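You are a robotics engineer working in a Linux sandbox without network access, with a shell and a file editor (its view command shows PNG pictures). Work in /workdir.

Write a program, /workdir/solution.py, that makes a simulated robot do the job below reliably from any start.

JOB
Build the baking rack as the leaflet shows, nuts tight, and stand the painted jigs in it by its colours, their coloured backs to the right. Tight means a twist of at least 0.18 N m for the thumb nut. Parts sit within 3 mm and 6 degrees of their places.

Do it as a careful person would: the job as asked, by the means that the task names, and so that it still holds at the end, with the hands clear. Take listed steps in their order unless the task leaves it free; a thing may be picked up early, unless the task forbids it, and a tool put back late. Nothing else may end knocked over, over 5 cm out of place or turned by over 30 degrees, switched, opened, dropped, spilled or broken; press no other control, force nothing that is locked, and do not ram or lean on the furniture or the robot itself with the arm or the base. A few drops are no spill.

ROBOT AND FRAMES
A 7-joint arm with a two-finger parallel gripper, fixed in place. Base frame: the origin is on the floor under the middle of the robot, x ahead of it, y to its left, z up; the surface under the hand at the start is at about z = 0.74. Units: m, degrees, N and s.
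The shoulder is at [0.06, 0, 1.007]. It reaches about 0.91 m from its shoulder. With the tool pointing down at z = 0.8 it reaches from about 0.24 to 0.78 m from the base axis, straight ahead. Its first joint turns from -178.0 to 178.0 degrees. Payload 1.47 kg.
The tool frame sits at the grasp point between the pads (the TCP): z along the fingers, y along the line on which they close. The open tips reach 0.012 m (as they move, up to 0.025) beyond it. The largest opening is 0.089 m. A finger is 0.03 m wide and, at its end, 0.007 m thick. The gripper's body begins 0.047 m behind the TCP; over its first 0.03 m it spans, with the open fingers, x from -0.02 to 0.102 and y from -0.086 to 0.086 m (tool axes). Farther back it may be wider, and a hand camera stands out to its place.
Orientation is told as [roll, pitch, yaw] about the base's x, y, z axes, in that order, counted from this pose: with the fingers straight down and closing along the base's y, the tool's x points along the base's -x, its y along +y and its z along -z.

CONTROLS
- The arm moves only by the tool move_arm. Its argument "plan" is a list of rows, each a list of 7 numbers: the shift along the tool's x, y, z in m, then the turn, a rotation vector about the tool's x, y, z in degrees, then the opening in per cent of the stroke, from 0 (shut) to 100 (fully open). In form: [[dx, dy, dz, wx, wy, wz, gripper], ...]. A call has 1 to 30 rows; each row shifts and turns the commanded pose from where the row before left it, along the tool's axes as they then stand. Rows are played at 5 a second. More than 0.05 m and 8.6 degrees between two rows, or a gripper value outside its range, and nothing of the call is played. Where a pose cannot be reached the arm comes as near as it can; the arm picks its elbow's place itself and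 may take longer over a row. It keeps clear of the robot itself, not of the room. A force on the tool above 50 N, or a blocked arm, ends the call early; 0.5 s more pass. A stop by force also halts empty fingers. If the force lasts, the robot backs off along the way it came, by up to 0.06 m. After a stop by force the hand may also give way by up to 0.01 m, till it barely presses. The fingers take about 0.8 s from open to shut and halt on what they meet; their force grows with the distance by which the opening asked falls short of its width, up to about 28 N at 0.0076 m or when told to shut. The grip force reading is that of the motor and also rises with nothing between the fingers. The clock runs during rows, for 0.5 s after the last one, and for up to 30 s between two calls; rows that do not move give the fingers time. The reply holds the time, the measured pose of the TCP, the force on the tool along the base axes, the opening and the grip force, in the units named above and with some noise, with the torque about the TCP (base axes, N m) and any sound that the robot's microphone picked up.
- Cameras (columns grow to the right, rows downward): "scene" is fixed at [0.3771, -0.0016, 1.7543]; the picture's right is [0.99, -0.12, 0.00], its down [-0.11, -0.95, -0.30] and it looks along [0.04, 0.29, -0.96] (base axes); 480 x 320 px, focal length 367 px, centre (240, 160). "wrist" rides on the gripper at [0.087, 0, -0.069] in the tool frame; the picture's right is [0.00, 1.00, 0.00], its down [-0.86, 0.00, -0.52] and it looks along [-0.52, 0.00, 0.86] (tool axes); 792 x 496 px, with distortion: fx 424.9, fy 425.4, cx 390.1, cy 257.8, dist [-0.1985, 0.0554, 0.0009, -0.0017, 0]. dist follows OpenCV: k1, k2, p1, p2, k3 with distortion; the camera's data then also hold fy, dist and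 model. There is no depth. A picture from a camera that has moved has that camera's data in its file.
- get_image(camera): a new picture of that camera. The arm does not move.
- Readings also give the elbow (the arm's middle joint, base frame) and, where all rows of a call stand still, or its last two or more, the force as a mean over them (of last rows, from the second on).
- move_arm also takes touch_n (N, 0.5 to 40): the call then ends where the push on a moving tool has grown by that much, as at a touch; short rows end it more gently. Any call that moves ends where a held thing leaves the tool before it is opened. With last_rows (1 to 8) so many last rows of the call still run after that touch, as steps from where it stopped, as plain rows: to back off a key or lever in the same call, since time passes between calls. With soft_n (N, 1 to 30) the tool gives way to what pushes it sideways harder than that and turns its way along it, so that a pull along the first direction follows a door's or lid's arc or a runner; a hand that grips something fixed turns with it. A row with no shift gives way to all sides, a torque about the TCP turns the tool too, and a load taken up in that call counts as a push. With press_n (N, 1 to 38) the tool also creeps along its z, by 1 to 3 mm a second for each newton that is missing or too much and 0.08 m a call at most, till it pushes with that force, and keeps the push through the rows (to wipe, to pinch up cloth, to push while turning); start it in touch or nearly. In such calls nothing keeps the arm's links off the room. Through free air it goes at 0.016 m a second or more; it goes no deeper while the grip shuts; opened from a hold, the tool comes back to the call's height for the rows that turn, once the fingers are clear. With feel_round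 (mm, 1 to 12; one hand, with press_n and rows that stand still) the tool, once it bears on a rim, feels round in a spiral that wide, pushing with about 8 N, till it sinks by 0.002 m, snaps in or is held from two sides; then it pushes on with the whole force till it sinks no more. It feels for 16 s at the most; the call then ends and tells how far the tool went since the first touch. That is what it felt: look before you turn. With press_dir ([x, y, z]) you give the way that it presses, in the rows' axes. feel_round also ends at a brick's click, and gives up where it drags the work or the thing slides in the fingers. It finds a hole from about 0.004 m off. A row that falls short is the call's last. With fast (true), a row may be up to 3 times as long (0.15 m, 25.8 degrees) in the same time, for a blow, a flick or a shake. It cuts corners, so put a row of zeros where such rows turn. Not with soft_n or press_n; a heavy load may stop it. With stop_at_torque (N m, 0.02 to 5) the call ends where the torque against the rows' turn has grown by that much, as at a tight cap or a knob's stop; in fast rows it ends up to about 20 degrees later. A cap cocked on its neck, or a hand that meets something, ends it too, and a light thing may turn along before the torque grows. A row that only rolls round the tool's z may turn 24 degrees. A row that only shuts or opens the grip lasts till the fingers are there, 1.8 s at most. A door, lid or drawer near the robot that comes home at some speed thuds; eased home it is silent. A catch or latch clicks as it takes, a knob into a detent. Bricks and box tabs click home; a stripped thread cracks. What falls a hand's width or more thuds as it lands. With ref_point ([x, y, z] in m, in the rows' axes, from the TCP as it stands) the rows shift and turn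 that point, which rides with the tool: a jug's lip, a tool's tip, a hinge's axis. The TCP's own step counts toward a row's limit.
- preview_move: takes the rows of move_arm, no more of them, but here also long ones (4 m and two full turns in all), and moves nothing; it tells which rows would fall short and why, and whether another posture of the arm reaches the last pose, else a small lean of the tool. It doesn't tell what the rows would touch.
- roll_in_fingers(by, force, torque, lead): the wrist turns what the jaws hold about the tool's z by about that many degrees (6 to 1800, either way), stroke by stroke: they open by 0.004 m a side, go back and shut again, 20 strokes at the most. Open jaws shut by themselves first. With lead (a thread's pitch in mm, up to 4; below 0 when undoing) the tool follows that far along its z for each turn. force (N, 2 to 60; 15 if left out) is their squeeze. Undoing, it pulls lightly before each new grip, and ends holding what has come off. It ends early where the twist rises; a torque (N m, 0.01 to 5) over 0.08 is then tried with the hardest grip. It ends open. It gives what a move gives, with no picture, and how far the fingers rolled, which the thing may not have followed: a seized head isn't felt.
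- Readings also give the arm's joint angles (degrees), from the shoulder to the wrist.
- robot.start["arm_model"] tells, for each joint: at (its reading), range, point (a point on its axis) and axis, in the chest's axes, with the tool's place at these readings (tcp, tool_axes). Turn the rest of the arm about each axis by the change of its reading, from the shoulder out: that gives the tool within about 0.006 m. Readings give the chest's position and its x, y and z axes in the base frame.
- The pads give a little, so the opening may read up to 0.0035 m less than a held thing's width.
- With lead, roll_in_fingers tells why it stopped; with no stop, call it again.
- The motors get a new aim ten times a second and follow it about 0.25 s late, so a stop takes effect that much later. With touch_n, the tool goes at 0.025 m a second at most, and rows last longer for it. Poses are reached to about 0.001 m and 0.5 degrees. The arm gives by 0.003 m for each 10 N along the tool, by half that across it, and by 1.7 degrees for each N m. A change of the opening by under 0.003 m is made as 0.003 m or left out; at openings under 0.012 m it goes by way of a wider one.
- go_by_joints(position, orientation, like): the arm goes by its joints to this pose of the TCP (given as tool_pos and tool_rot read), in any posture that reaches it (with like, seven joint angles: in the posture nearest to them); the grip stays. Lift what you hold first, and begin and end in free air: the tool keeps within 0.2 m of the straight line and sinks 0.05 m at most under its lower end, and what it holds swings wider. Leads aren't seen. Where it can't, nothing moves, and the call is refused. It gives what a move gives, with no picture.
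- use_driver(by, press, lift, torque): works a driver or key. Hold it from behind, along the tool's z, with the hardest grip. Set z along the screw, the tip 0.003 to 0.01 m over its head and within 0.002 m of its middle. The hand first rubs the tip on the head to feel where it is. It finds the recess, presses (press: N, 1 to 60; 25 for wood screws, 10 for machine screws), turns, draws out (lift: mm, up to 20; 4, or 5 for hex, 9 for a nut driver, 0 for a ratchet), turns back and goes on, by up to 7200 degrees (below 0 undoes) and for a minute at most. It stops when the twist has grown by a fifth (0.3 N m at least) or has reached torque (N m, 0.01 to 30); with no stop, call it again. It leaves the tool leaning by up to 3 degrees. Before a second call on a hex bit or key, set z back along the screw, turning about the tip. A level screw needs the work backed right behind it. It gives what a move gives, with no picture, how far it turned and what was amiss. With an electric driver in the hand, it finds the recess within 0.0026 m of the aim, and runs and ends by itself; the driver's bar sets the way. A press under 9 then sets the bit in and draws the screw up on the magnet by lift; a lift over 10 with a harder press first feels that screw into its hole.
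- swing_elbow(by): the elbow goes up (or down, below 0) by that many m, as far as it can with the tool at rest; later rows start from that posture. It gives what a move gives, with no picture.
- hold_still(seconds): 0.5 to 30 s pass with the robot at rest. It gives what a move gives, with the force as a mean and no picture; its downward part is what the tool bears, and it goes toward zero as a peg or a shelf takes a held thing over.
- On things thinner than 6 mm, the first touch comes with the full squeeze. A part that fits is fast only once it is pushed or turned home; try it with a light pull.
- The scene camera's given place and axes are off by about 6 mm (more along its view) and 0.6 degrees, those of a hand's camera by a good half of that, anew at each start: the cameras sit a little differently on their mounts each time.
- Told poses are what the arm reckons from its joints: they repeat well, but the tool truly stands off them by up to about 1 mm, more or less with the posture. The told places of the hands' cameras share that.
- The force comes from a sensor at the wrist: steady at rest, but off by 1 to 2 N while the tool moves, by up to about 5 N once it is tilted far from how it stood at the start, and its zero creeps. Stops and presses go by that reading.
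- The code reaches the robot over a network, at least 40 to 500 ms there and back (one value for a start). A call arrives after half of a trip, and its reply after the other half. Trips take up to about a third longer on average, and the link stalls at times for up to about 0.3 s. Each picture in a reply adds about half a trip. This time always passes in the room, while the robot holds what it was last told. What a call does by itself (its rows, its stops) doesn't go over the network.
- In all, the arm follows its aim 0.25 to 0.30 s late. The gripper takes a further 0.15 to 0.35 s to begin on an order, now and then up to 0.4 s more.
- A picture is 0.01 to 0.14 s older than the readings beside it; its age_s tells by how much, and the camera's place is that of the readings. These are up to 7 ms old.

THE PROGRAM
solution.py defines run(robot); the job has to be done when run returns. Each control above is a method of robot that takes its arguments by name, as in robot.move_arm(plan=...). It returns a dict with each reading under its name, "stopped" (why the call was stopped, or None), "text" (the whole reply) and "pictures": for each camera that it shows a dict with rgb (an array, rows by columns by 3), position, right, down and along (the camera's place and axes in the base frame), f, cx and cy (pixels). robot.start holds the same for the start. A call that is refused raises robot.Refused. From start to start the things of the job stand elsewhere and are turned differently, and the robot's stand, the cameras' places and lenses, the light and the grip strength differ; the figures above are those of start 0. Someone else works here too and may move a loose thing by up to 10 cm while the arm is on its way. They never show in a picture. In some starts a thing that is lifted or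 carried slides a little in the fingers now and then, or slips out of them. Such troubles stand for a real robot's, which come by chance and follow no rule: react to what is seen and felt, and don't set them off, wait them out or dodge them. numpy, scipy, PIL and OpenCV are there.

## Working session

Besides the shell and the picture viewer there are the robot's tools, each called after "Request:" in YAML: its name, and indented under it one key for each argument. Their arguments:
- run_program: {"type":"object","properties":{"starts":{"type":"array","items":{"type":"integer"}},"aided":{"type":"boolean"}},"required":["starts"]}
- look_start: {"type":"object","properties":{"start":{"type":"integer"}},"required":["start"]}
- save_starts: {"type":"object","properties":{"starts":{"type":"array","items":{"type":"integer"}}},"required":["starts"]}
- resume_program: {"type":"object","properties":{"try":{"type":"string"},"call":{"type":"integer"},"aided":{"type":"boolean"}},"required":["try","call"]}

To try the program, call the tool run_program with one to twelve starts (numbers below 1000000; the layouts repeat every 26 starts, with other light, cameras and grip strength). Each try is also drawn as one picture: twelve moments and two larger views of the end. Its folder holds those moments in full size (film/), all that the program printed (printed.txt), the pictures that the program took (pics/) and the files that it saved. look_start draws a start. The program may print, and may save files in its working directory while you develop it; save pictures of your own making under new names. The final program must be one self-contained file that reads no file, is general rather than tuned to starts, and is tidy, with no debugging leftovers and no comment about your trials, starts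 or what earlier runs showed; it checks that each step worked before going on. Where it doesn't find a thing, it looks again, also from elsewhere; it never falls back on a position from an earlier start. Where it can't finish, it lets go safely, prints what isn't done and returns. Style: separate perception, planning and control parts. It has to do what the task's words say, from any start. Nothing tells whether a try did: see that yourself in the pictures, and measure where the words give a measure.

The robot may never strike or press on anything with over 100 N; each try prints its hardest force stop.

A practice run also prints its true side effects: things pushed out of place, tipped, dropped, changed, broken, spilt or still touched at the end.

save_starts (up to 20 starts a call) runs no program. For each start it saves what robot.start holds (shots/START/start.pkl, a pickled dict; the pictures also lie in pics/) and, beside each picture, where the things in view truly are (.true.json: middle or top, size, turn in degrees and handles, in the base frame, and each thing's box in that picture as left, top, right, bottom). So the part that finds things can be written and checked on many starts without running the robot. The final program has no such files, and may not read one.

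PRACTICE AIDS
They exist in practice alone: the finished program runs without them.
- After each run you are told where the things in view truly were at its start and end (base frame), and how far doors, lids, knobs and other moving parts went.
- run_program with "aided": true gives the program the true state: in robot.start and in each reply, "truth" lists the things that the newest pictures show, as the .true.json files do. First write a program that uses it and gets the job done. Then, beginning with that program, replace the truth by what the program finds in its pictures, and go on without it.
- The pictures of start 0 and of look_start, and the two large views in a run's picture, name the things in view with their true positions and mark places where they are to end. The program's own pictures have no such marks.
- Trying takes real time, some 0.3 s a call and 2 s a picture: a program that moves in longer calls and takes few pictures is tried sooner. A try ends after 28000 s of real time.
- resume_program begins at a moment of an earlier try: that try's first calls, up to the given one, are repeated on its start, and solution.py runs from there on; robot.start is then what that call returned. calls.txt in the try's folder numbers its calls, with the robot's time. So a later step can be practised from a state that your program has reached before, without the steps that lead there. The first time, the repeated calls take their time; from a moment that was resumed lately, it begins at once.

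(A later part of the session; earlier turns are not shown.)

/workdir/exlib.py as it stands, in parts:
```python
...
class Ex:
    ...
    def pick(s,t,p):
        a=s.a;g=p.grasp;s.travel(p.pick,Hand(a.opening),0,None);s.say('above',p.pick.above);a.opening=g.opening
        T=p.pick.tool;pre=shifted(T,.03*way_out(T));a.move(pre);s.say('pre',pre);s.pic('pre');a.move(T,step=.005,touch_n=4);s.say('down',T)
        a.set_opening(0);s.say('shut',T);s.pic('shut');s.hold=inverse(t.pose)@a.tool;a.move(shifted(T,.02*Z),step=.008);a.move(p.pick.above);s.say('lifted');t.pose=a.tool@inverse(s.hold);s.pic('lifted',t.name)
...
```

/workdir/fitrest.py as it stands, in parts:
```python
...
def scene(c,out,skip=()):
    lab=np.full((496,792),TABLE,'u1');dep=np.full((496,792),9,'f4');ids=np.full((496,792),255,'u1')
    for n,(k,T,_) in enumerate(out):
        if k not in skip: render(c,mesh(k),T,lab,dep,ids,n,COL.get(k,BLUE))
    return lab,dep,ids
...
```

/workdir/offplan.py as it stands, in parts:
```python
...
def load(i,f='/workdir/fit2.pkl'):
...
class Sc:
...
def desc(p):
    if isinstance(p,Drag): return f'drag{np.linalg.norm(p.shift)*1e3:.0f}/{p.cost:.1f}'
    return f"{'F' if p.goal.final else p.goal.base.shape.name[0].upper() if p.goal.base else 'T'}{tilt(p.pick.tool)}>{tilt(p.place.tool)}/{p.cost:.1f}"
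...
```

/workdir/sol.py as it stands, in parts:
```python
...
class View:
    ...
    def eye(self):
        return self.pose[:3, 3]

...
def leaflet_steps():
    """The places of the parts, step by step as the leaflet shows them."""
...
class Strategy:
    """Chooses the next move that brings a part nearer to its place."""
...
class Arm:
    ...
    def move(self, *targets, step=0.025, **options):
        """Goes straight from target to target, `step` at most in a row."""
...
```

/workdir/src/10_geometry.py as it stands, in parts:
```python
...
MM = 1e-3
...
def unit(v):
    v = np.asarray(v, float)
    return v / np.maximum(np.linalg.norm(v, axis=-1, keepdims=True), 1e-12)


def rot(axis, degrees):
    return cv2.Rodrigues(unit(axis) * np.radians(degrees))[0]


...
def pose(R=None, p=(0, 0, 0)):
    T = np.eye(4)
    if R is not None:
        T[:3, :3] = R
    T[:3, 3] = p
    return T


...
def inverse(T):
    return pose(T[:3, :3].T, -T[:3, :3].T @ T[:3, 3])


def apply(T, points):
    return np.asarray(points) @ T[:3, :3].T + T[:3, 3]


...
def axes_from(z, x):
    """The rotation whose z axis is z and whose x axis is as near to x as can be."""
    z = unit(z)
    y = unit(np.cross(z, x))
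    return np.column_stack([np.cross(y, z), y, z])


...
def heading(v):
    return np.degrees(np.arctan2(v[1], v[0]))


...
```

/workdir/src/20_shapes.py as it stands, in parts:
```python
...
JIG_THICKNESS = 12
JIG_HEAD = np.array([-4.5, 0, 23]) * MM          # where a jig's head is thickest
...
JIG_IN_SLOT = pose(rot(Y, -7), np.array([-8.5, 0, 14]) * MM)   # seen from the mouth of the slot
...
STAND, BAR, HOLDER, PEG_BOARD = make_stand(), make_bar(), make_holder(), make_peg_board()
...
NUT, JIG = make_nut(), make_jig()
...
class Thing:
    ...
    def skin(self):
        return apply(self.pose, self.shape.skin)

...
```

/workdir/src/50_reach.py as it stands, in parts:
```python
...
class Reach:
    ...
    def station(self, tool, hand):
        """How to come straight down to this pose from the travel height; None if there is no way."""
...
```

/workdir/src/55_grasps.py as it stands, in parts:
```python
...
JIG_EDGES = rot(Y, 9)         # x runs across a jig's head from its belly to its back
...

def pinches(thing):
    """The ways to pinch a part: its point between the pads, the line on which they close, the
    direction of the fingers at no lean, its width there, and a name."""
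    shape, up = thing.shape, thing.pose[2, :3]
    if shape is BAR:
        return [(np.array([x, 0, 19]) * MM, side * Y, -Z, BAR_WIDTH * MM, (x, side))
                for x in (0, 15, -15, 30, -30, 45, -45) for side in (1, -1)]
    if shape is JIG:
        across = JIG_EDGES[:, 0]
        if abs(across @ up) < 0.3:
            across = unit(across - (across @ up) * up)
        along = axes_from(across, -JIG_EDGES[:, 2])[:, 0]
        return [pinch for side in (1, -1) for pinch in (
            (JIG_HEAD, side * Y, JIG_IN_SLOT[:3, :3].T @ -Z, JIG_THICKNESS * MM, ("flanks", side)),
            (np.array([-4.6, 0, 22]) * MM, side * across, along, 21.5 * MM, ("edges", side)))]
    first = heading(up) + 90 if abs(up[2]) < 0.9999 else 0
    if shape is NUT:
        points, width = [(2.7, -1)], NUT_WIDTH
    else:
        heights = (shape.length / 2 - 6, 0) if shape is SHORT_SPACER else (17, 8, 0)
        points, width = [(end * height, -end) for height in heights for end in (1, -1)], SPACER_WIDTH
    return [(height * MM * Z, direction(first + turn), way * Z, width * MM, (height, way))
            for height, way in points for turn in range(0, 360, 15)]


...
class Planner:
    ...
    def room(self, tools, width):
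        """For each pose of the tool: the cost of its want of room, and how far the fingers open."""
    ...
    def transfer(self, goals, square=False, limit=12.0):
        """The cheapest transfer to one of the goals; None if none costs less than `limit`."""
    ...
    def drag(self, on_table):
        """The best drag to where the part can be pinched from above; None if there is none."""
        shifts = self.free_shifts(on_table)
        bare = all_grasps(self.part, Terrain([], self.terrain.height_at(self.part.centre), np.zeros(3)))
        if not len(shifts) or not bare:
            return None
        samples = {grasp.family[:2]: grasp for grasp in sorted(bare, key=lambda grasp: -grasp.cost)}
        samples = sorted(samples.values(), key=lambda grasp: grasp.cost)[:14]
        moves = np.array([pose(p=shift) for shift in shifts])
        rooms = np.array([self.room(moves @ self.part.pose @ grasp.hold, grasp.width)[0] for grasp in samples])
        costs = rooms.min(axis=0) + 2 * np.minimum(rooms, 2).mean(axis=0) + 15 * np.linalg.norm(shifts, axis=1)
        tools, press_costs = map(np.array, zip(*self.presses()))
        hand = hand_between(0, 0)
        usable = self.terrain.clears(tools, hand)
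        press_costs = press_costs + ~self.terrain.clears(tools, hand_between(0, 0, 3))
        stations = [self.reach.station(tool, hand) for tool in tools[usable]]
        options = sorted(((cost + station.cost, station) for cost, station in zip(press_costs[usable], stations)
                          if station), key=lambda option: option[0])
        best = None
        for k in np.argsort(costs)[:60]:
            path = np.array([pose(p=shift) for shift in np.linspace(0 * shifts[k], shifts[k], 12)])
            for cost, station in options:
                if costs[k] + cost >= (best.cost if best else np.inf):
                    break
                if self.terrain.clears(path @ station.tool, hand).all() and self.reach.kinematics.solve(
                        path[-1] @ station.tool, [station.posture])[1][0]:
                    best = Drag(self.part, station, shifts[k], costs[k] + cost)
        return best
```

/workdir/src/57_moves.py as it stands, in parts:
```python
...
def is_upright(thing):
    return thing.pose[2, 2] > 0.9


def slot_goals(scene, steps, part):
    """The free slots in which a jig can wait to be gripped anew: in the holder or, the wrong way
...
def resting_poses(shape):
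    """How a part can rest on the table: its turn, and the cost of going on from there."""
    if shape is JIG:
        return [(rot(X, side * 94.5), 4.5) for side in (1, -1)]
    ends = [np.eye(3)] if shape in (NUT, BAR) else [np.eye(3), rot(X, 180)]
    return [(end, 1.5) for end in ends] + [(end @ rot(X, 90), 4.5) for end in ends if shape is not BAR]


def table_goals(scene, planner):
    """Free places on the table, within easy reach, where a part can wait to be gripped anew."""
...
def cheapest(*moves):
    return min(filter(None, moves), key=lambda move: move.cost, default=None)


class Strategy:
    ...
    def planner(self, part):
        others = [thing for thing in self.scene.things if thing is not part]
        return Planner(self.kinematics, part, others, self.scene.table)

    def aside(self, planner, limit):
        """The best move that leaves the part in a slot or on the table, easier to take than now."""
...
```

```bash
cd /workdir; cat src/57_moves.py src/60_arm.py offplan.py build.py exlib.py
```

```text
# ======================================================================================
# Planning: the job and its next move
# ======================================================================================

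@dataclass(eq=False)
class Place:
    """Where a part belongs, in the frame of the stand."""
    name: str
    shape: Shape
    pose: np.ndarray
    depth: float
    colour: str = ""
    part: Thing = None        # the part that has been built in here

    def takes(self, thing):
        return thing.shape is self.shape and thing.colour == self.colour and not thing.built_in


ROWS = {"rear": (36, LONG_SPACER, ("blue", "bronze", "pink", "bronze", "blue")),
        "front": (-36, SHORT_SPACER, ("bronze", "green", "pink", "green", "bronze"))}
STUD_STUB = 20                # how far a stud stands out of its spacer, in millimetres
SLOT_DEPTH = 0.0245
THREAD_START = 0.006          # a nut stands this much above its place before it is turned


def leaflet_steps():
    """The places of the parts, step by step as the leaflet shows them."""
    def at(x, y, z):
        return pose(p=np.array([x, y, z]) * MM)

    spacers, bars, nuts, jig_rows = [], [], [], []
    for row, (y, spacer, colours) in ROWS.items():
        seat = PLATE_HEIGHT + spacer.length
        top = seat + EAR_THICKNESS
        for side, x in (("left", -STUD_X), ("right", STUD_X)):
            spacers.append(Place(f"{row} {side} spacer", spacer, at(x, y, seat - spacer.length / 2),
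                                 (spacer.length + STUD_STUB) * MM))
            nuts.append(Place(f"{row} {side} nut", NUT, at(x, y, top + NUT_HEIGHT / 2),
                              (STUD_STUB - EAR_THICKNESS) * MM))
        bars.append(Place(f"{row} bar", BAR, at(0, y, top - BAR_HEIGHT), STUD_STUB * MM))
        jig_rows.append([Place(f"{row} jig {k + 1} ({colour})", JIG, at(x, y, top) @ JIG_IN_SLOT,
                               SLOT_DEPTH, colour) for k, (x, colour) in enumerate(zip(BAR_SLOTS, colours))])
    return [spacers, bars, nuts, *jig_rows]


def turned_about(place, step=15):
    return [place @ pose(rot(Z, angle)) for angle in range(0, 360, step)]


def final_goals(place, stand):
    seat = stand.pose @ place.pose
    if place.shape is JIG:
        poses = [seat @ inverse(JIG_IN_SLOT) @ JIG_ENTERING]
    elif place.shape is BAR:
        poses = turned_about(seat, 180)
    elif place.shape is NUT:
        poses = turned_about(seat)
    else:
        poses = turned_about(seat) + turned_about(seat @ pose(rot(X, 180)))
    return [Goal(goal, 0, stand, place.depth, final=True) for goal in poses]


def is_upright(thing):
    return thing.pose[2, 2] > 0.9


def slot_goals(scene, steps, part):
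    """The free slots in which a jig can wait to be gripped anew: in the holder or, the wrong way
    round, in the rack."""
    mouths = [(scene.stand.pose @ place.pose @ inverse(JIG_IN_SLOT) @ pose(rot(Z, 180)), 2.5, scene.stand)
              for step in steps for place in step if place.shape is JIG]
    for holder in scene.all(HOLDER):
        mouths += [(mouth, 1.5, holder) for x, y in HOLDER_SLOTS for mouth in
                   turned_about(holder.pose @ pose(p=np.array([x, y, HOLDER_HEIGHT]) * MM), 180)]
    others = np.vstack([thing.skin for thing in scene.things if thing.shape in SMALL_PARTS and thing is not part]
                       + [np.zeros((1, 3))])
    goals = []
    for mouth, cost, base in mouths:
        local = apply(inverse(mouth), others) / MM
        if not ((np.abs(local[:, 0] + 8) < 23) & (np.abs(local[:, 1]) < 12) & (local[:, 2] > -20)).any():
            goals.append(Goal(mouth @ JIG_ENTERING, cost, base, SLOT_DEPTH))
    return goals


def resting_poses(shape):
    """How a part can rest on the table: its turn, and the cost of going on from there."""
    if shape is JIG:
        return [(rot(X, side * 94.5), 4.5) for side in (1, -1)]
    ends = [np.eye(3)] if shape in (NUT, BAR) else [np.eye(3), rot(X, 180)]
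    return [(end, 1.5) for end in ends] + [(end @ rot(X, 90), 4.5) for end in ends if shape is not BAR]


def table_goals(scene, planner):
    """Free places on the table, within easy reach, where a part can wait to be gripped anew."""
    shape, shoulder = planner.part.shape, planner.reach.kinematics.shoulder
    steps = np.arange(-0.4, 0.4, 0.01)
    spots = np.dstack([*np.meshgrid(steps, steps), np.zeros((len(steps),) * 2)]).reshape(-1, 3)
    spots = spots + (*scene.stand.pose[:2, 3], scene.table)
    taken = (planner.terrain.coarse[planner.terrain.cells(spots)] > scene.table + MM) | ~scene.on_table(spots)
    room = cv2.distanceTransform(np.uint8(~taken).reshape(len(steps), -1), cv2.DIST_L2, 5).ravel() * 0.01
    scores = np.minimum(room, 0.09) - 0.2 * np.abs(np.linalg.norm((spots - shoulder)[:, :2], axis=1) - 0.46)
    scores[(room < 0.025) | (np.linalg.norm(spots - planner.part.centre, axis=1) < 0.03)] = -1
    goals = []
    for rank in range(3):
        spot = spots[scores.argmax()]
        if scores.max() <= -1:
            break
        scores[np.linalg.norm(spots - spot, axis=1) < 0.07] = -1
        for turn, cost in resting_poses(shape):
            skin = shape.skin @ turn.T
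            middle = turn @ (JIG_HEAD / 2 if shape is JIG else np.zeros(3))
            rest = pose(turn, (*-middle[:2], -skin[:, 2].min()))
            for yaw in range(0, 360, 15 if cost < 2 else 30):
                goal = flat_pose(*spot, yaw) @ rest
                awkward = abs(goal[:3, 2] @ unit((spot - shoulder) * (1, 1, 0)))
                if planner.terrain.gaps(goal[None], shape.skin[::7], planner.terrain.coarse)[0] > -MM:
                    goals.append(Goal(goal, cost + 0.2 * rank + awkward))
    return goals


def cheapest(*moves):
    return min(filter(None, moves), key=lambda move: move.cost, default=None)


class Strategy:
    """Chooses the next move that brings a part nearer to its place."""

    GOOD_ENOUGH = 2.5
    DRAG_COST = 5.0

    def __init__(self, kinematics, scene, steps):
        self.kinematics, self.scene, self.steps = kinematics, scene, steps

    def planner(self, part):
        others = [thing for thing in self.scene.things if thing is not part]
        return Planner(self.kinematics, part, others, self.scene.table)

    def aside(self, planner, limit):
        """The best move that leaves the part in a slot or on the table, easier to take than now."""
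        part, best = planner.part, None
        again = 2.0 * part.handled                # moves that led nowhere make further ones dearer
        if part.shape is JIG:
            best = planner.transfer(slot_goals(self.scene, self.steps, part), limit=limit - again * is_upright(part))
        if part.shape is not JIG or not is_upright(part):
            bound = best.cost if best else limit - again
            best = planner.transfer(table_goals(self.scene, planner), limit=bound) or best
            if part.shape in (JIG, NUT) and (best.cost if best else limit) > self.DRAG_COST + again + 1:
                drag = planner.drag(self.scene.on_table)
                if drag:
                    drag.cost += self.DRAG_COST + again
                    best = cheapest(best, drag)
        return best

    def next_move(self, place):
        parts = sorted(filter(place.takes, self.scene.things), key=lambda part: (-part.handled, -part.pose[2, 2]))
        goals, best = final_goals(place, self.scene.stand), None
        for part in parts:
            planner = self.planner(part)
            limit = best.cost if best else 14.0
            best = planner.transfer(goals, square=place.shape in (NUT, BAR), limit=limit) or best
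            if not best or best.cost > self.GOOD_ENOUGH:
                best = cheapest(best, self.aside(planner, best.cost if best else limit))
            if best and best.cost <= self.GOOD_ENOUGH + 3 * (place.shape is JIG):
                break
        return best or self.clear_the_way(parts)

    def clear_the_way(self, parts):
        """A move of a loose thing that lies next to one of the parts."""
        neighbours = [(distance(thing.centre, part.centre) + 0.03 * thing.handled, thing)
                      for part in parts for thing in self.scene.things
                      if thing.shape in SMALL_PARTS and thing not in parts and not thing.built_in]
        for gap, thing in sorted(neighbours, key=lambda pair: pair[0]):
            move = self.aside(self.planner(thing), 20.0) if gap < 0.09 else None
            if move:
                return move
        return None
# ======================================================================================
# Control: the arm
# ======================================================================================

FULL_OPENING = 0.0888


class Trouble(Exception):
    """Something did not go as it was planned."""


class Arm:
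    """Moves the tool to poses in the base frame and keeps the newest readings."""

    def __init__(self, robot):
        self.robot = robot
        self.kinematics = Kinematics(robot.start)
        self.opening = FULL_OPENING               # as it was last asked for
        self.note(robot.start)
        self.aim = self.tool                      # the commanded pose, from which rows go on

    def note(self, reading):
        self.reading = reading
        self.tool = told_tool_pose(reading)
        self.posture = np.array(reading["joint angles"])
        self.width = reading["width"]
        self.force = np.array(reading["contact_force"])
        self.stopped = reading.get("stopped")

    def call(self, control, **arguments):
        try:
            self.note(getattr(self.robot, control)(**arguments))
        except self.robot.Refused as refusal:
            raise Trouble(f"the robot refused a move ({refusal})") from refusal
        self.aim = self.tool

    def play(self, rows, **options):
        grip = float(np.clip(100 * self.opening / FULL_OPENING, 0, 100))
        for first in range(0, len(rows), 30):
            self.call("move_arm", plan=[[*map(float, row), grip] for row in rows[first:first + 30]],
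                      **options)
            if self.stopped:
                break

    def move(self, *targets, step=0.025, **options):
        """Goes straight from target to target, `step` at most in a row."""
        rows, here = [], self.aim
        for target in targets:
            count = int(max(distance(here[:3, 3], target[:3, 3]) / step, turn_between(here, target) / 6)) + 1
            start = here
            for k in range(count):
                there = blend(start, target, (k + 1) / count)
                change = inverse(here) @ there
                rows.append([*change[:3, 3], *np.degrees(rotvec(change[:3, :3]))])
                here = there
        self.play(rows, **options)
        if not self.stopped and not {"press_n", "soft_n"} & set(options):
            self.aim = here

    def rest(self, count=2, **options):
        self.move(*[self.aim] * count, **options)

    def set_opening(self, opening):
        self.opening = opening
        self.rest(1)

    def swing(self, posture, tool):
        angles = Rotation.from_matrix(tool[:3, :3] @ TOOL_DOWN).as_euler("xyz", degrees=True)
        self.call("go_by_joints", position=tool[:3, 3].tolist(), orientation=angles.tolist(),
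                  like=posture.tolist())
        if not self.stopped:
            self.aim = tool
import os;os.environ['OPENBLAS_NUM_THREADS']='1'
from sol import *
import pickle,time,sys
SH={'stand':STAND,'bar':BAR,'holder':HOLDER,'board':PEG_BOARD,'board2':OTHER_BOARD,'leaflet':LEAFLET,'short':SHORT_SPACER,'long':LONG_SPACER,'nut':NUT}
def load(i,f='/workdir/fit2.pkl'):
    A=pickle.load(open(f,'rb'))[i or 100]
    th=[Thing(SH.get(k,JIG),T.copy(),'' if k in SH else k) for k,T,sc in A if not(k=='nut' and sc<.45)]
    L=[t for t in th if t.shape is LEAFLET][0];th.append(Thing(LEAFLET,L.pose@pose(p=(.62,0,0))))
    for t in th:
        if t.shape in SMALL_PARTS:
            if t.shape is not JIG and abs(t.pose[2,2])>.995: t.pose[:3,:3]=turn_onto(t.pose[:3,2],Z*np.sign(t.pose[2,2]))@t.pose[:3,:3]
            low=t.skin[:,2].min()-.74
            if low<.002: t.pose[2,3]-=low
    return th,Kinematics(pickle.load(open(f'/workdir/shots/{i}/start.pkl','rb')))
class Sc:
    table=.74
    def __init__(s,th,i): s.things=th;s.stand=s.all(STAND)[0];s.F=s.all(LEAFLET)[0].pose@pose(p=(.014-.095*(i==5),-.1243,0))
    def all(s,sh): return [t for t in s.things if t.shape is sh]
    def on_table(s,p): q=apply(inverse(s.F),p);return (q[...,0]>-.317)&(q[...,1]>-.244)&(q[...,1]<.25)&(q[...,0]<.35)
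tilt=lambda T:round(np.degrees(np.arccos(-T[2,2]*.9999)))
def desc(p):
    if isinstance(p,Drag): return f'drag{np.linalg.norm(p.shift)*1e3:.0f}/{p.cost:.1f}'
    return f"{'F' if p.goal.final else p.goal.base.shape.name[0].upper() if p.goal.base else 'T'}{tilt(p.pick.tool)}>{tilt(p.place.tool)}/{p.cost:.1f}"
if __name__=='__main__':
  for i in map(int,sys.argv[1:]):
    th,kin=load(i);sc=Sc(th,i);steps=leaflet_steps();st=Strategy(kin,sc,steps);t0=time.time();out=[];q=kin.home
    for step in steps:
        todo=list(step)
        while todo:
            pl=max(todo,key=lambda p:any(is_upright(t) for t in filter(p.takes,th)));todo.remove(pl);log=[]
            if not any(map(pl.takes,th)): out.append('none:'+pl.shape.name);continue
            for n in range(7):
                m=st.next_move(pl)
                if not m: log.append('FAIL%s'%[(apply(inverse(sc.F),t.centre)*1e3).round().tolist() for t in filter(pl.takes,th)]);break
                log.append(('' if pl.takes(m.part) else '*')+desc(m));m.part.handled+=1
                if isinstance(m,Drag): m.part.pose=shifted(m.part.pose,m.shift);continue
                P=st.planner(m.part)
                if not P.reach.route(q,m.pick.posture,hand_between(.03,.03)): log.append('NOROUTE1')
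                if not P.reach.route(m.pick.posture,m.place.posture,P.loaded_hand(m.grasp)): log.append('NOROUTE2')
                q=m.place.posture;m.part.pose=m.goal.pose@(inverse(JIG_ENTERING)@JIG_IN_SLOT if m.part.shape is JIG and m.goal.base else np.eye(4))
                if m.goal.final: m.part.built_in=True;break
            else: log.append('LOOP')
            if len(log)>1 or not m or m.cost>2.5: out.append(pl.shape.name[0]+':'+' '.join(log))
    print(i,'%.0fs'%(time.time()-t0),' | '.join(out),flush=True)
import glob,pickle,base64,numpy as np,sys,os,textwrap
ORDER=['c0','d1','c1','d2','c2','d3','c3','d4','c4','u3','e3','u2','e2','u1','e1','u0','s0','o']
def weights(path):
    P=pickle.load(open(path,'rb'));b=b''
    for k in ORDER:
        w=P[k];s=(np.abs(w).max(0)/127).clip(1e-4).astype('<f2');q=np.clip(np.round(w/s.astype('f4')),-127,127).astype('i1');b+=q.tobytes()+s.tobytes()+P[k+'b'].astype('<f2').tobytes()
    t=base64.b85encode(b).decode()
    return '# '+'='*86+'\n# The weights of the pixel labeller: per layer, 8-bit steps, then 16-bit scales and biases\n# '+'='*86+'\n\nLABELLER_WEIGHTS = """\n'+'\n'.join(t[i:i+100] for i in range(0,len(t),100))+'\n"""\n'
def source():
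    net=open('/workdir/NET').read().strip()
    return '\n\n\n'.join(open(f).read().strip('\n') for f in sorted(glob.glob('/workdir/src/*.py')))+'\n\n\n'+weights('/workdir/'+net)
if __name__=='__main__':
    s=source();open('/workdir/sol.py','w').write(s)
    if len(sys.argv)>1: open('/workdir/solution.py','w').write(s+('' if sys.argv[1]=='final' else '\n'+open('/workdir/'+sys.argv[1]).read()))
import pickle,os
SH={'stand':STAND,'bar':BAR,'holder':HOLDER,'board':PEG_BOARD,'board2':OTHER_BOARD,'leaflet':LEAFLET,'short':SHORT_SPACER,'long':LONG_SPACER,'nut':NUT}
def yaws(T,flip=False,step=15): return [T@pose(rot(Z,a))@pose(rot(X,f)) for a in range(0,360,step) for f in((0,180) if flip else (0,))]
class Ex:
    def __init__(s,robot):
        s.i=int(os.getcwd().split('start')[-1]);A=pickle.load(open('/workdir/fit2.pkl','rb'))[s.i%26 or 100]
        s.th=[Thing(SH.get(k,JIG),T,'' if k in SH else k) for k,T,sc in A if not(k=='nut' and sc<.45)];s.a=Arm(robot);s.log=[];s.r=robot;s.tz=.74
        s.S=s.of(STAND)[0].pose
    def of(s,sh): return [t for t in s.th if t.shape is sh]
    def pic(s,tag,held=None):
        d=s.r.get_image(camera='wrist');s.log.append((tag,s.a.reading,d['pictures']['wrist'],[(t.name,t.pose.copy()) for t in s.th],held,d.get('truth')));pickle.dump(s.log,open('log.pkl','wb'))
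    def say(s,tag,T=None):
        a=s.a;e='' if T is None else 'err %s %s'%(((a.tool[:3,3]-T[:3,3])*1e3).round(1),np.degrees(rotvec(a.tool[:3,:3]@T[:3,:3].T)).round(2))
        print(tag,'t%.0f'%a.reading['t'],e,'w%.1f'%(a.width*1e3),'g%.0f'%a.reading['grasp_force'],'F',a.force.round(1),a.stopped or '',flush=True)
    def travel(s,st,hand,load,skip):
        way=Reach(s.a.kinematics,[t for t in s.th if t is not skip],s.tz).route(s.a.posture,st.posture,hand,load) or [st.posture]
        def hop(q,T,d):
            try: s.a.swing(q,T)
            except Trouble as e:
                print('refused',d,s.a.posture.round(),q.round(),str(e)[25:70])
                if d>=3: raise
                m=(s.a.posture+q)/2;hop(m,s.a.kinematics.forward(m[None])[0][0],d+1);hop(q,T,d+1)
        for q in way[:-1]: hop(q,s.a.kinematics.forward(q[None])[0][0],0)
        hop(st.posture,st.above,0)
    def plan(s,t,goals,sq=False):
        g=np.array(goals);s.pl=Planner(s.a.kinematics,t,[o for o in s.th if o is not t],s.tz);p=s.pl.transfer(g,np.zeros(len(g)),sq)
        print('plan',t.name,p and (p.grasp.family,round(p.cost,1),round(tilt_of(p.pick.tool)),round(tilt_of(p.place.tool))));return p
    def pick(s,t,p):
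        a=s.a;g=p.grasp;s.travel(p.pick,Hand(a.opening),0,None);s.say('above',p.pick.above);a.opening=g.opening
        T=p.pick.tool;pre=shifted(T,.03*way_out(T));a.move(pre);s.say('pre',pre);s.pic('pre');a.move(T,step=.005,touch_n=4);s.say('down',T)
        a.set_opening(0);s.say('shut',T);s.pic('shut');s.hold=inverse(t.pose)@a.tool;a.move(shifted(T,.02*Z),step=.008);a.move(p.pick.above);s.say('lifted');t.pose=a.tool@inverse(s.hold);s.pic('lifted',t.name)
    def over(s,t,p,up):
        a=s.a;s.travel(p.place,Hand(p.grasp.width),s.pl.overhang(p.place.tool,p.grasp),t);T=p.goal@s.hold;pre=shifted(T,up*Z);a.move(pre);s.say('over',pre);a.move(pre);s.say('over2',pre);t.pose=a.tool@inverse(s.hold);s.pic('over',t.name);return T
    def leave(s,t,p):
        a=s.a;t.pose=p.goal;a.set_opening(p.grasp.opening);s.say('open');a.move(shifted(a.tool,.04*way_out(a.tool)),step=.01);s.pic('left');a.move(p.place.above)

def run(robot):
    try: main(robot)
    except Exception as e:
        import traceback;print(traceback.format_exc()[-400:])
```

View /workdir/start0/pics/000_scene.png

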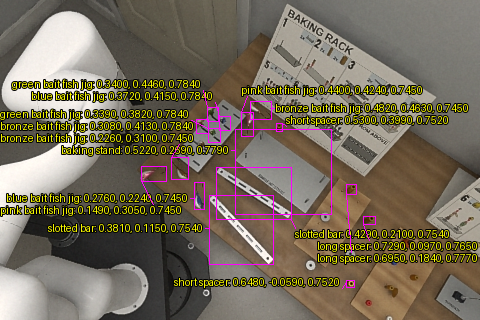

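View /workdir/start0/pics/000_wrist.png

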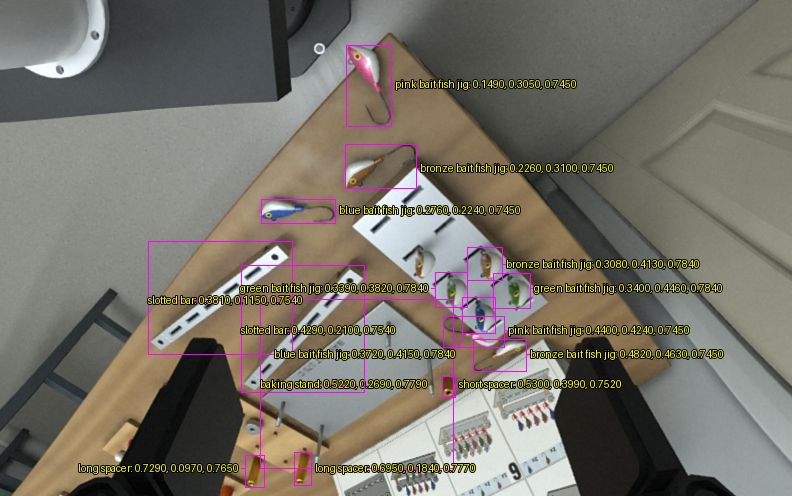

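```bash
cd /workdir; python - <<'E'
import re
s=open('src/57_moves.py').read()
s=s.replace("return [(rot(X, side * 94.5), 4.5) for side in (1, -1)]","return [(rot(X, side * 94.5), 7.0) for side in (1, -1)]")
old=s[s.index("    def aside(self"):s.index("    def next_move")]
new='''    def aside(self, planner, limit):
        """The best move that leaves the part in a slot or on the table, easier to take than now."""
        part, best = planner.part, None
        again = 2.0 * part.handled                # moves that led nowhere make further ones dearer

        def bound():
            return best.cost if best else limit

        if part.shape is JIG:
            goals = slot_goals(self.scene, self.steps, part)
            best = planner.transfer(dearer(goals, again * is_upright(part)), limit=limit)
        if part.shape is not JIG or not is_upright(part):
            best = planner.transfer(dearer(table_goals(self.scene, planner), again), limit=bound()) or best
            if part.shape in (JIG, NUT) and bound() > self.DRAG_COST + again + 1:
                drag = planner.drag(self.scene.on_table)
                if drag and drag.cost + self.DRAG_COST + again < bound():
                    best = replace(drag, cost=drag.cost + self.DRAG_COST + again)
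        return best

'''
s=s.replace(old,new).replace("DRAG_COST = 5.0","DRAG_COST = 6.5")
s=s.replace('''def cheapest(*moves):
    return min(filter(None, moves), key=lambda move: move.cost, default=None)
''','''def dearer(goals, extra):
    return [replace(goal, cost=goal.cost + extra) for goal in goals]
''')
s=s.replace("best = cheapest(best, self.aside(planner, best.cost if best else limit))","best = self.aside(planner, best.cost if best else limit) or best")
s=s.replace("else 14.0","else 18.0")
open('src/57_moves.py','w').write(s)
E
python build.py; timeout 500 python offplan.py 1 2
```

```text
1 37s j:H29>60/4.8 F1>3/0.1 | j:drag5/9.3 drag5/11.3 drag5/13.3 drag5/15.3 drag5/17.3 *H15>75/6.4 FAIL[[-279.0, -170.0, 7.0], [-310.0, 94.0, 8.0]] | j:drag15/9.1 H14>75/6.3 F1>3/0.1 | j:FAIL[[-279.0, -170.0, 7.0], [-310.0, 94.0, 8.0]]
2 30s s:T1>1/5.7 F60>30/4.3 | j:H29>60/5.5 F1>3/0.0 | j:H29>60/5.9 F1>3/0.0 | j:*drag65/9.9 FAIL[[-152.0, 41.0, 6.0]] | j:drag25/8.8 T1>5/10.3 H49>45/7.0 F1>3/0.0 | j:T2>5/10.7 H34>60/5.7 F1>3/0.0
```

Request:
look_start:
  start: 910001

```text
t: 0.0
tool_pos: [0.0617, 0.4911, 1.1024]
tool_rot: [0.0, 0.0, 0.0]
contact_force: [0.0, 0.0, 0.0]
wrist_torque: [0.0, 0.0, 0.0]
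width: 0.0888
grasp_force: 0.0
joint angles: [87.7, 3.0, 2.2, 91.2, -0.1, 85.8, -90.1]
elbow: [0.061, 0.0679, 1.2971]
chest position: [-0.0, 0.0001, 1.0072]
chest axes: [[1.0, 0.0, 0.0], [0.0, 1.0, 0.0], [0.0, 0.0, 1.0]]
pictures: runs/015_start910001/pics/000_scene.png, runs/015_start910001/pics/000_wrist.png
```

View /workdir/runs/015_start910001/pics/000_wrist.png

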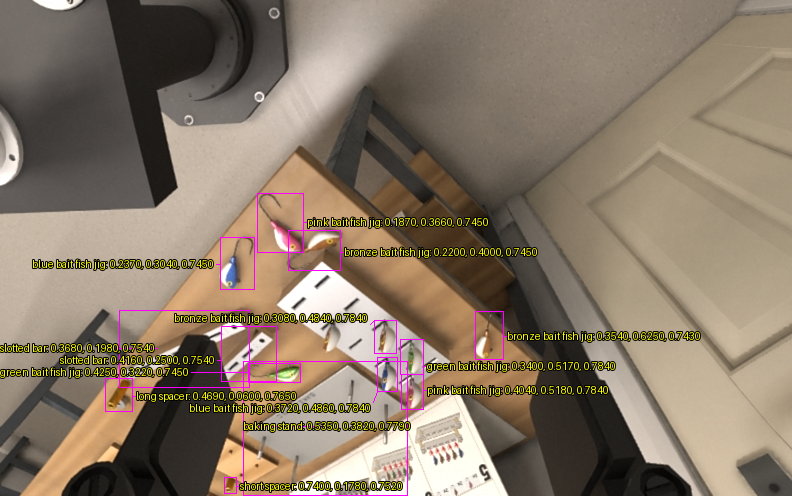

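View /workdir/runs/015_start910001/pics/000_scene.png

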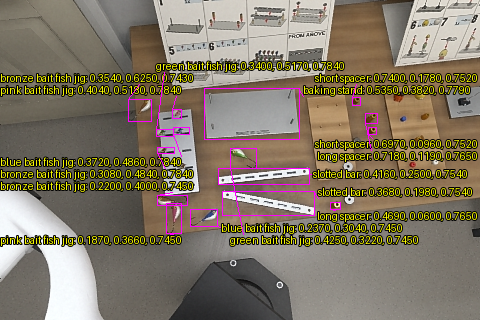

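```bash
cd /workdir; cat > dbg1.py <<'E'
from offplan import *
import collections
i=int(sys.argv[1]);uv=np.array(list(map(float,sys.argv[2:4])))
th,kin=load(i);sc=Sc(th,i);steps=leaflet_steps();st=Strategy(kin,sc,steps)
t=min(th,key=lambda t:np.linalg.norm(apply(inverse(sc.F),t.centre)[:2]*1e3-uv))
print(t.name,(apply(inverse(sc.F),t.centre)*1e3).round(),(inverse(sc.F)@t.pose)[:3,:3].round(2), t.skin[:,2].min())
P=st.planner(t);G=P.grasps;print(len(G),collections.Counter(g.family[:2] for g in G))
ok=[g for g in G if P.room((t.pose@g.hold)[None],g.width)[0][0]<9];print('room',len(ok),collections.Counter(g.family[:2] for g in ok))
ok2=[g for g in ok if P.station(t.pose@g.hold,g)];print('station',len(ok2),collections.Counter(g.family[:2] for g in ok2))
E
python dbg1.py 1 -279 -170; python dbg1.py 1 -310 94
```

```text
bronze jig [-279. -170.    7.] [[ 0.18 -0.09 -0.98]
 [ 0.93 -0.32  0.2 ]
 [-0.33 -0.94  0.02]] 0.74
0 Counter()
room 0 Counter()
station 0 Counter()
bronze jig [-300.   94.    8.] [[-0.63 -0.18  0.76]
 [ 0.76  0.06  0.65]
 [-0.16  0.98  0.09]] 0.74
70 Counter({(('edges', 1), -90): 11, (('edges', -1), 90): 11, (('edges', 1), -75): 6, (('edges', -1), 75): 6, (('edges', 1), -105): 4, (('edges', 1), -60): 4, (('edges', 1), -15): 4, (('edges', -1), 15): 4, (('edges', -1), 60): 4, (('edges', -1), 105): 4, (('edges', 1), -45): 3, (('edges', 1), -30): 3, (('edges', -1), 30): 3, (('edges', -1), 45): 3})
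room 33 Counter({(('edges', 1), -90): 11, (('edges', 1), -75): 6, (('edges', 1), -105): 4, (('edges', 1), -60): 4, (('edges', -1), 90): 4, (('edges', -1), 105): 4})
station 23 Counter({(('edges', 1), -90): 11, (('edges', 1), -105): 4, (('edges', -1), 90): 4, (('edges', -1), 105): 4})
```

```bash
cd /workdir; python - <<'E'
s=open('src/55_grasps.py').read()
old=s[s.index("        across = JIG_EDGES[:, 0]"):s.index("    first = heading(up) + 90")]
new='''        ways = []
        for name, point, across, ahead, width in (
                ("flanks", JIG_HEAD, Y, -JIG_IN_SLOT[2, :3], JIG_THICKNESS * MM),
                ("edges", np.array([-4.6, 0, 22]) * MM, JIG_EDGES[:, 0], -JIG_EDGES[:, 2], 21.5 * MM)):
            if abs(across @ up) < 0.6 and not is_upright(thing):
                across = unit(across - (across @ up) * up)
            along = axes_from(across, ahead)[:, 0]
            ways += [(point, side * across, along, width, (name, side)) for side in (1, -1)]
        return ways
'''
s=s.replace(old,new)
s=s.replace('''def pinches(thing):''','''def is_upright(thing):
    return thing.pose[2, 2] > 0.9


def pinches(thing):''')
open('src/55_grasps.py','w').write(s)
s=open('src/57_moves.py').read()
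s=s.replace('''def is_upright(thing):
    return thing.pose[2, 2] > 0.9


''','')
open('src/57_moves.py','w').write(s)
E
cat >> dbg1.py <<'E'
for name,goals in(('slot',slot_goals(sc,steps,t)),('table',table_goals(sc,P))):
    m=P.transfer(goals,limit=30);print(name,len(goals),m and (desc(m),m.grasp.family,round(m.grasp.cost,1),round(m.pick.cost,1),round(m.place.cost,1)))
for g in ok2: print(g.family,round(g.cost,1),round(P.station(t.pose@g.hold,g).cost,1),tilt(t.pose@g.hold),end='; ')
E
python build.py; python dbg1.py 1 -279 -170 | cut -c1-600; python dbg1.py 1 -310 94| cut -c1-1200
```

```text
bronze jig [-279. -170.    7.] [[ 0.18 -0.09 -0.98]
 [ 0.93 -0.32  0.2 ]
 [-0.33 -0.94  0.02]] 0.74
6 Counter({(('edges', 1), 15): 2, (('edges', -1), -15): 2, (('edges', 1), 90): 1, (('edges', -1), -90): 1})
room 0 Counter()
station 0 Counter()
slot 18 None
table 57 None
bronze jig [-300.   94.    8.] [[-0.63 -0.18  0.76]
 [ 0.76  0.06  0.65]
 [-0.16  0.98  0.09]] 0.74
70 Counter({(('edges', 1), -90): 11, (('edges', -1), 90): 11, (('edges', 1), -75): 6, (('edges', -1), 75): 6, (('edges', 1), -105): 4, (('edges', 1), -60): 4, (('edges', 1), -15): 4, (('edges', -1), 15): 4, (('edges', -1), 60): 4, (('edges', -1), 105): 4, (('edges', 1), -45): 3, (('edges', 1), -30): 3, (('edges', -1), 30): 3, (('edges', -1), 45): 3})
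room 33 Counter({(('edges', 1), -90): 11, (('edges', 1), -75): 6, (('edges', 1), -105): 4, (('edges', 1), -60): 4, (('edges', -1), 90): 4, (('edges', -1), 105): 4})
station 23 Counter({(('edges', 1), -90): 11, (('edges', 1), -105): 4, (('edges', -1), 90): 4, (('edges', -1), 105): 4})
slot 18 None
table 57 None
(('edges', 1), -105, np.int64(7)) 0.9 1.0 19; (('edges', 1), -105, np.int64(9)) 1.3 0.3 19; (('edges', 1), -105, np.int64(11)) 1.6 0.3 19; (('edges', 1), -105, np.int64(13)) 1.4 0.3 19; (('edges', 1), -90, np.int64(2)) 0.3 0.3 4; (('edges', 1), -90, np.int64(3)) 0.7 0.3 4; (('edges', 1), -90, np.int64(4)) 0.9 0.3 4; (('edges', 1), -90, np.int64(7)) 0.8 0.3 4; (('edges', 1), -90, np.int64(8)) 0.8 0.3 4; (('edges', 1), -90, np.int64(9)) 1.2 0.3 4; (('edges', 1), -90, np.int64(10)) 1.2 0.3 4; (('edges', 1), -90, np.int64(11)) 1.5 0.3 4; (('edges', 1), -90, np.int64(12)) 1.5 0.3 4; (('edges', 1), -90, np.int64(13)) 1.3 0.3 4; (('edges', 1), -90, np.int64(14)) 1.3 0.3 4; (('edges', -1), 90, np.int64(7)) 0.8 0.1 4; (('edges', -1), 90, np.int64(9)) 1.2 0.1 4; (('edges', -1), 90, np.int64(11)) 1.5 0.1 4; (('edges', -1), 90, np.int64(13)) 1.3 0.1 4; (('edges', -1), 105, np.int64(8)) 0.9 0.9 19; (('edges', -1), 105, np.int64(10)) 1.3 0.2 19; (('edges', -1), 105, np.int64(12)) 1.6 0.2 19; (('edges', -1), 105, np.int64(14)) 1.4 0.2 19; 
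```

```bash
cd /workdir; python - <<'E'
s=open('src/57_moves.py').read()
old=s[s.index("def resting_poses"):s.index("def table_goals")]
new='''def resting_poses(part):
    """How a part can be set down on the table: its turn, and the cost of going on from there."""
    as_it_is = (part.pose[:3, :3], 7.0)
    if part.shape is JIG:
        return [as_it_is] + [(rot(X, side * 94.5), 7.2) for side in (1, -1)]
    if part.shape is BAR:
        return [(np.eye(3), 1.5)]
    ends = [np.eye(3)] if part.shape is NUT else [np.eye(3), rot(X, 180)]
    return [(end, 1.5) for end in ends] + [(end @ rot(X, 90), 4.5) for end in ends] + [as_it_is]


'''
s=s.replace(old,new).replace("resting_poses(shape):\n            skin","resting_poses(planner.part):\n            skin")
open('src/57_moves.py','w').write(s)
s=open('src/55_grasps.py').read()
old=s[s.index("        moves = np.array([pose(p=shift) for shift in shifts])"):s.index("        tools, press_costs = map(")]
new='''        moves = np.array([pose(p=shift) for shift in (np.zeros(3), *shifts)])
        rooms = np.array([self.room(moves @ self.part.pose @ grasp.hold, grasp.width)[0] for grasp in samples])
        here, *there = rooms.min(axis=0) + 2 * np.minimum(rooms, 2).mean(axis=0)
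        costs = np.where(np.array(there) < here - 0.5, there + 15 * np.linalg.norm(shifts, axis=1), np.inf)
'''
s=s.replace(old,new)
open('src/55_grasps.py','w').write(s)
E
python build.py; (timeout 570 python offplan.py 1 2 4 5 6 7 8 9 10 11 12 13 2>&1 | cut -c1-700)
```

```text
1 20s j:H29>60/4.8 F1>3/0.1 | j:T4>4/7.9 H26>59/4.4 F1>3/0.1 | j:H15>75/6.4 F1>3/0.1 | j:T1>1/8.9 H29>60/4.8 F1>3/0.1 | j:drag25/8.6 H32>58/5.0 F1>3/0.2
2 26s s:T1>1/5.7 F60>30/4.3 | j:H29>60/5.5 F1>3/0.0 | j:H29>60/5.9 F1>3/0.0 | j:*drag65/9.9 FAIL[[-152.0, 41.0, 6.0]] | j:drag25/8.8 T1>1/10.0 H30>60/4.8 F1>3/0.0 | j:T2>2/10.0 H29>60/4.9 F1>3/0.0
4 28s n:T7>45/4.0 F1>1/-0.0 | j:drag35/8.8 H23>60/4.1 F1>3/0.1 | j:H60>30/6.5 F1>3/0.1 | j:drag15/8.7 H25>60/4.5 F1>3/0.1 | j:drag25/10.6 T1>1/10.4 H30>60/5.3 F1>3/0.1 | j:T1>1/8.8 H30>60/4.9 F1>3/0.1
5 39s n:T49>1/3.7 F1>1/-0.0 | n:T32>15/7.9 F1>1/-0.0 | j:T1>1/8.1 S29>60/5.8 F1>3/0.2 | j:S30>60/5.9 F1>3/0.2 | j:S29>60/5.7 F1>3/0.1 | j:S15>75/6.8 F1>3/0.2 | j:FAIL[[-184.0, 66.0, 6.0]] | j:FAIL[[-308.0, -9.0, 6.0]] | j:drag15/8.5 H61>30/5.7 F1>3/0.1
6 20s n:T9>15/2.7 F1>1/-0.0 | j:H60>30/7.8 F1>3/0.1 | j:H29>60/5.1 F1>3/0.1 | j:FAIL[[-150.0, 87.0, 14.0]] | j:drag25/8.8 H28>60/5.2 F1>3/0.1
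7 125s l:F15>15/0.2 NOROUTE1 | s:F30>30/3.5 | b:T1>1/1.4 T1>1/1.4 T1>1/3.3 T1>1/3.3 T1>1/5.3 T1>1/5.3 T1>1/7.3 LOOP | n:T1>1/1.4 T1>1/1.5 T1>1/1.5 T1>1/1.7 T1>1/3.5 T1>1/3.5 T1>1/3.5 LOOP | n:T1>1/3.6 T1>1/5.5 T1>1/5.5 T1>1/5.5 T1>1/5.5 T1>1/7.5 T1>1/7.5 LOOP | j:H15>75/7.7 F15>16/3.5 | j:H45>45/6.5 F15>16/2.2 | j:H14>75/8.0 F1>3/0.1 | j:H15>75/6.4 F1>3/0.1 | j:drag35/10.0 H15>75/6.9 F1>3/0.1 | j:drag45/10.4 H15>75/5.9 F1>3/0.1
8 59s s:F45>45/3.9 | n:T15>15/2.3 T1>1/1.5 T30>30/3.4 T1>1/3.5 T1>1/3.5 T1>1/3.5 T1>1/5.5 LOOP | j:T1>1/8.5 H30>60/4.8 F15>12/0.3 | j:H30>60/5.3 F30>27/1.1 | j:H15>75/7.8 NOROUTE2 F1>3/0.1 NOROUTE1 | j:T15>15/9.7 H30>60/5.0 F1>3/0.1 | j:T1>1/8.0 H30>60/4.7 F1>3/0.1
9 56s s:T30>30/7.5 T1>1/7.4 T1>1/9.2 T1>1/11.4 T1>1/13.2 T1>1/15.4 T1>1/17.2 LOOP | n:T1>1/1.6 F1>1/-0.0 | n:T1>1/1.7 T6>1/1.5 T1>1/3.5 T1>1/3.5 T1>1/5.5 T1>1/5.5 T1>1/7.5 LOOP | j:drag15/9.4 S15>75/6.2 F1>3/0.2 | j:H25>60/5.2 F15>12/0.3 | j:F1>90/10.0 | j:H22>58/4.6 F1>3/0.1 | j:drag25/8.8 H30>60/5.1 F1>3/0.1
10 37s n:T1>1/1.4 T1>1/1.4 T15>15/2.9 T1>1/3.5 T1>1/3.4 T1>1/3.5 T1>1/5.5 LOOP | j:drag65/9.6 H28>60/6.2 F1>3/0.2 | j:H30>60/5.4 F15>12/0.3 | j:drag15/12.9 T24>24/11.7 H21>61/4.6 F15>12/0.3 | j:drag35/9.5 H44>45/6.0 F1>3/0.1 | j:H45>45/6.7 F1>3/0.1 | j:drag25/9.2 T1>1/10.1 H30>60/5.2 F1>3/0.1 | j:FAIL[[-272.0, 108.0, 6.0]]
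11 47s j:H30>60/5.3 F1>3/0.1 | j:drag5/8.3 S1>90/9.8 F1>3/0.2 | j:H30>60/5.3 F15>12/0.3 | j:drag65/10.0 H14>75/5.9 F1>3/0.1 | j:drag115/11.8 drag25/12.5 FAIL[[-303.0, 67.0, 6.0]] | j:drag25/8.8 H60>30/5.5 F1>3/0.2 | j:drag35/9.3 H14>75/5.8 F1>3/0.1
12 46s s:T17>15/6.4 F60>30/4.2 | n:drag15/8.1 T1>1/9.2 T1>1/11.3 T1>1/13.3 T1>1/15.3 T1>1/17.3 FAIL[[53.0, -153.0, 13.0]] | j:H15>75/8.2 F1>3/0.1 | j:T1>1/8.8 S15>75/6.5 F1>3/0.2 | j:FAIL[[-158.0, -12.0, 6.0]] | j:drag75/10.1 S15>75/7.2 F1>3/0.1 | j:drag45/12.1 H44>45/6.9 F1>3/0.1 | j:H28>60/5.7 F1>3/0.1 | j:drag55/10.8 F1>90/6.7
13 20s j:H30>60/5.7 F1>3/0.1 | j:H30>60/5.5 F1>3/0.0 | j:T23>23/9.1 H22>61/4.6 F1>3/0.1 | j:H48>45/6.5 F1>3/0.0 | j:F29>60/5.1
```

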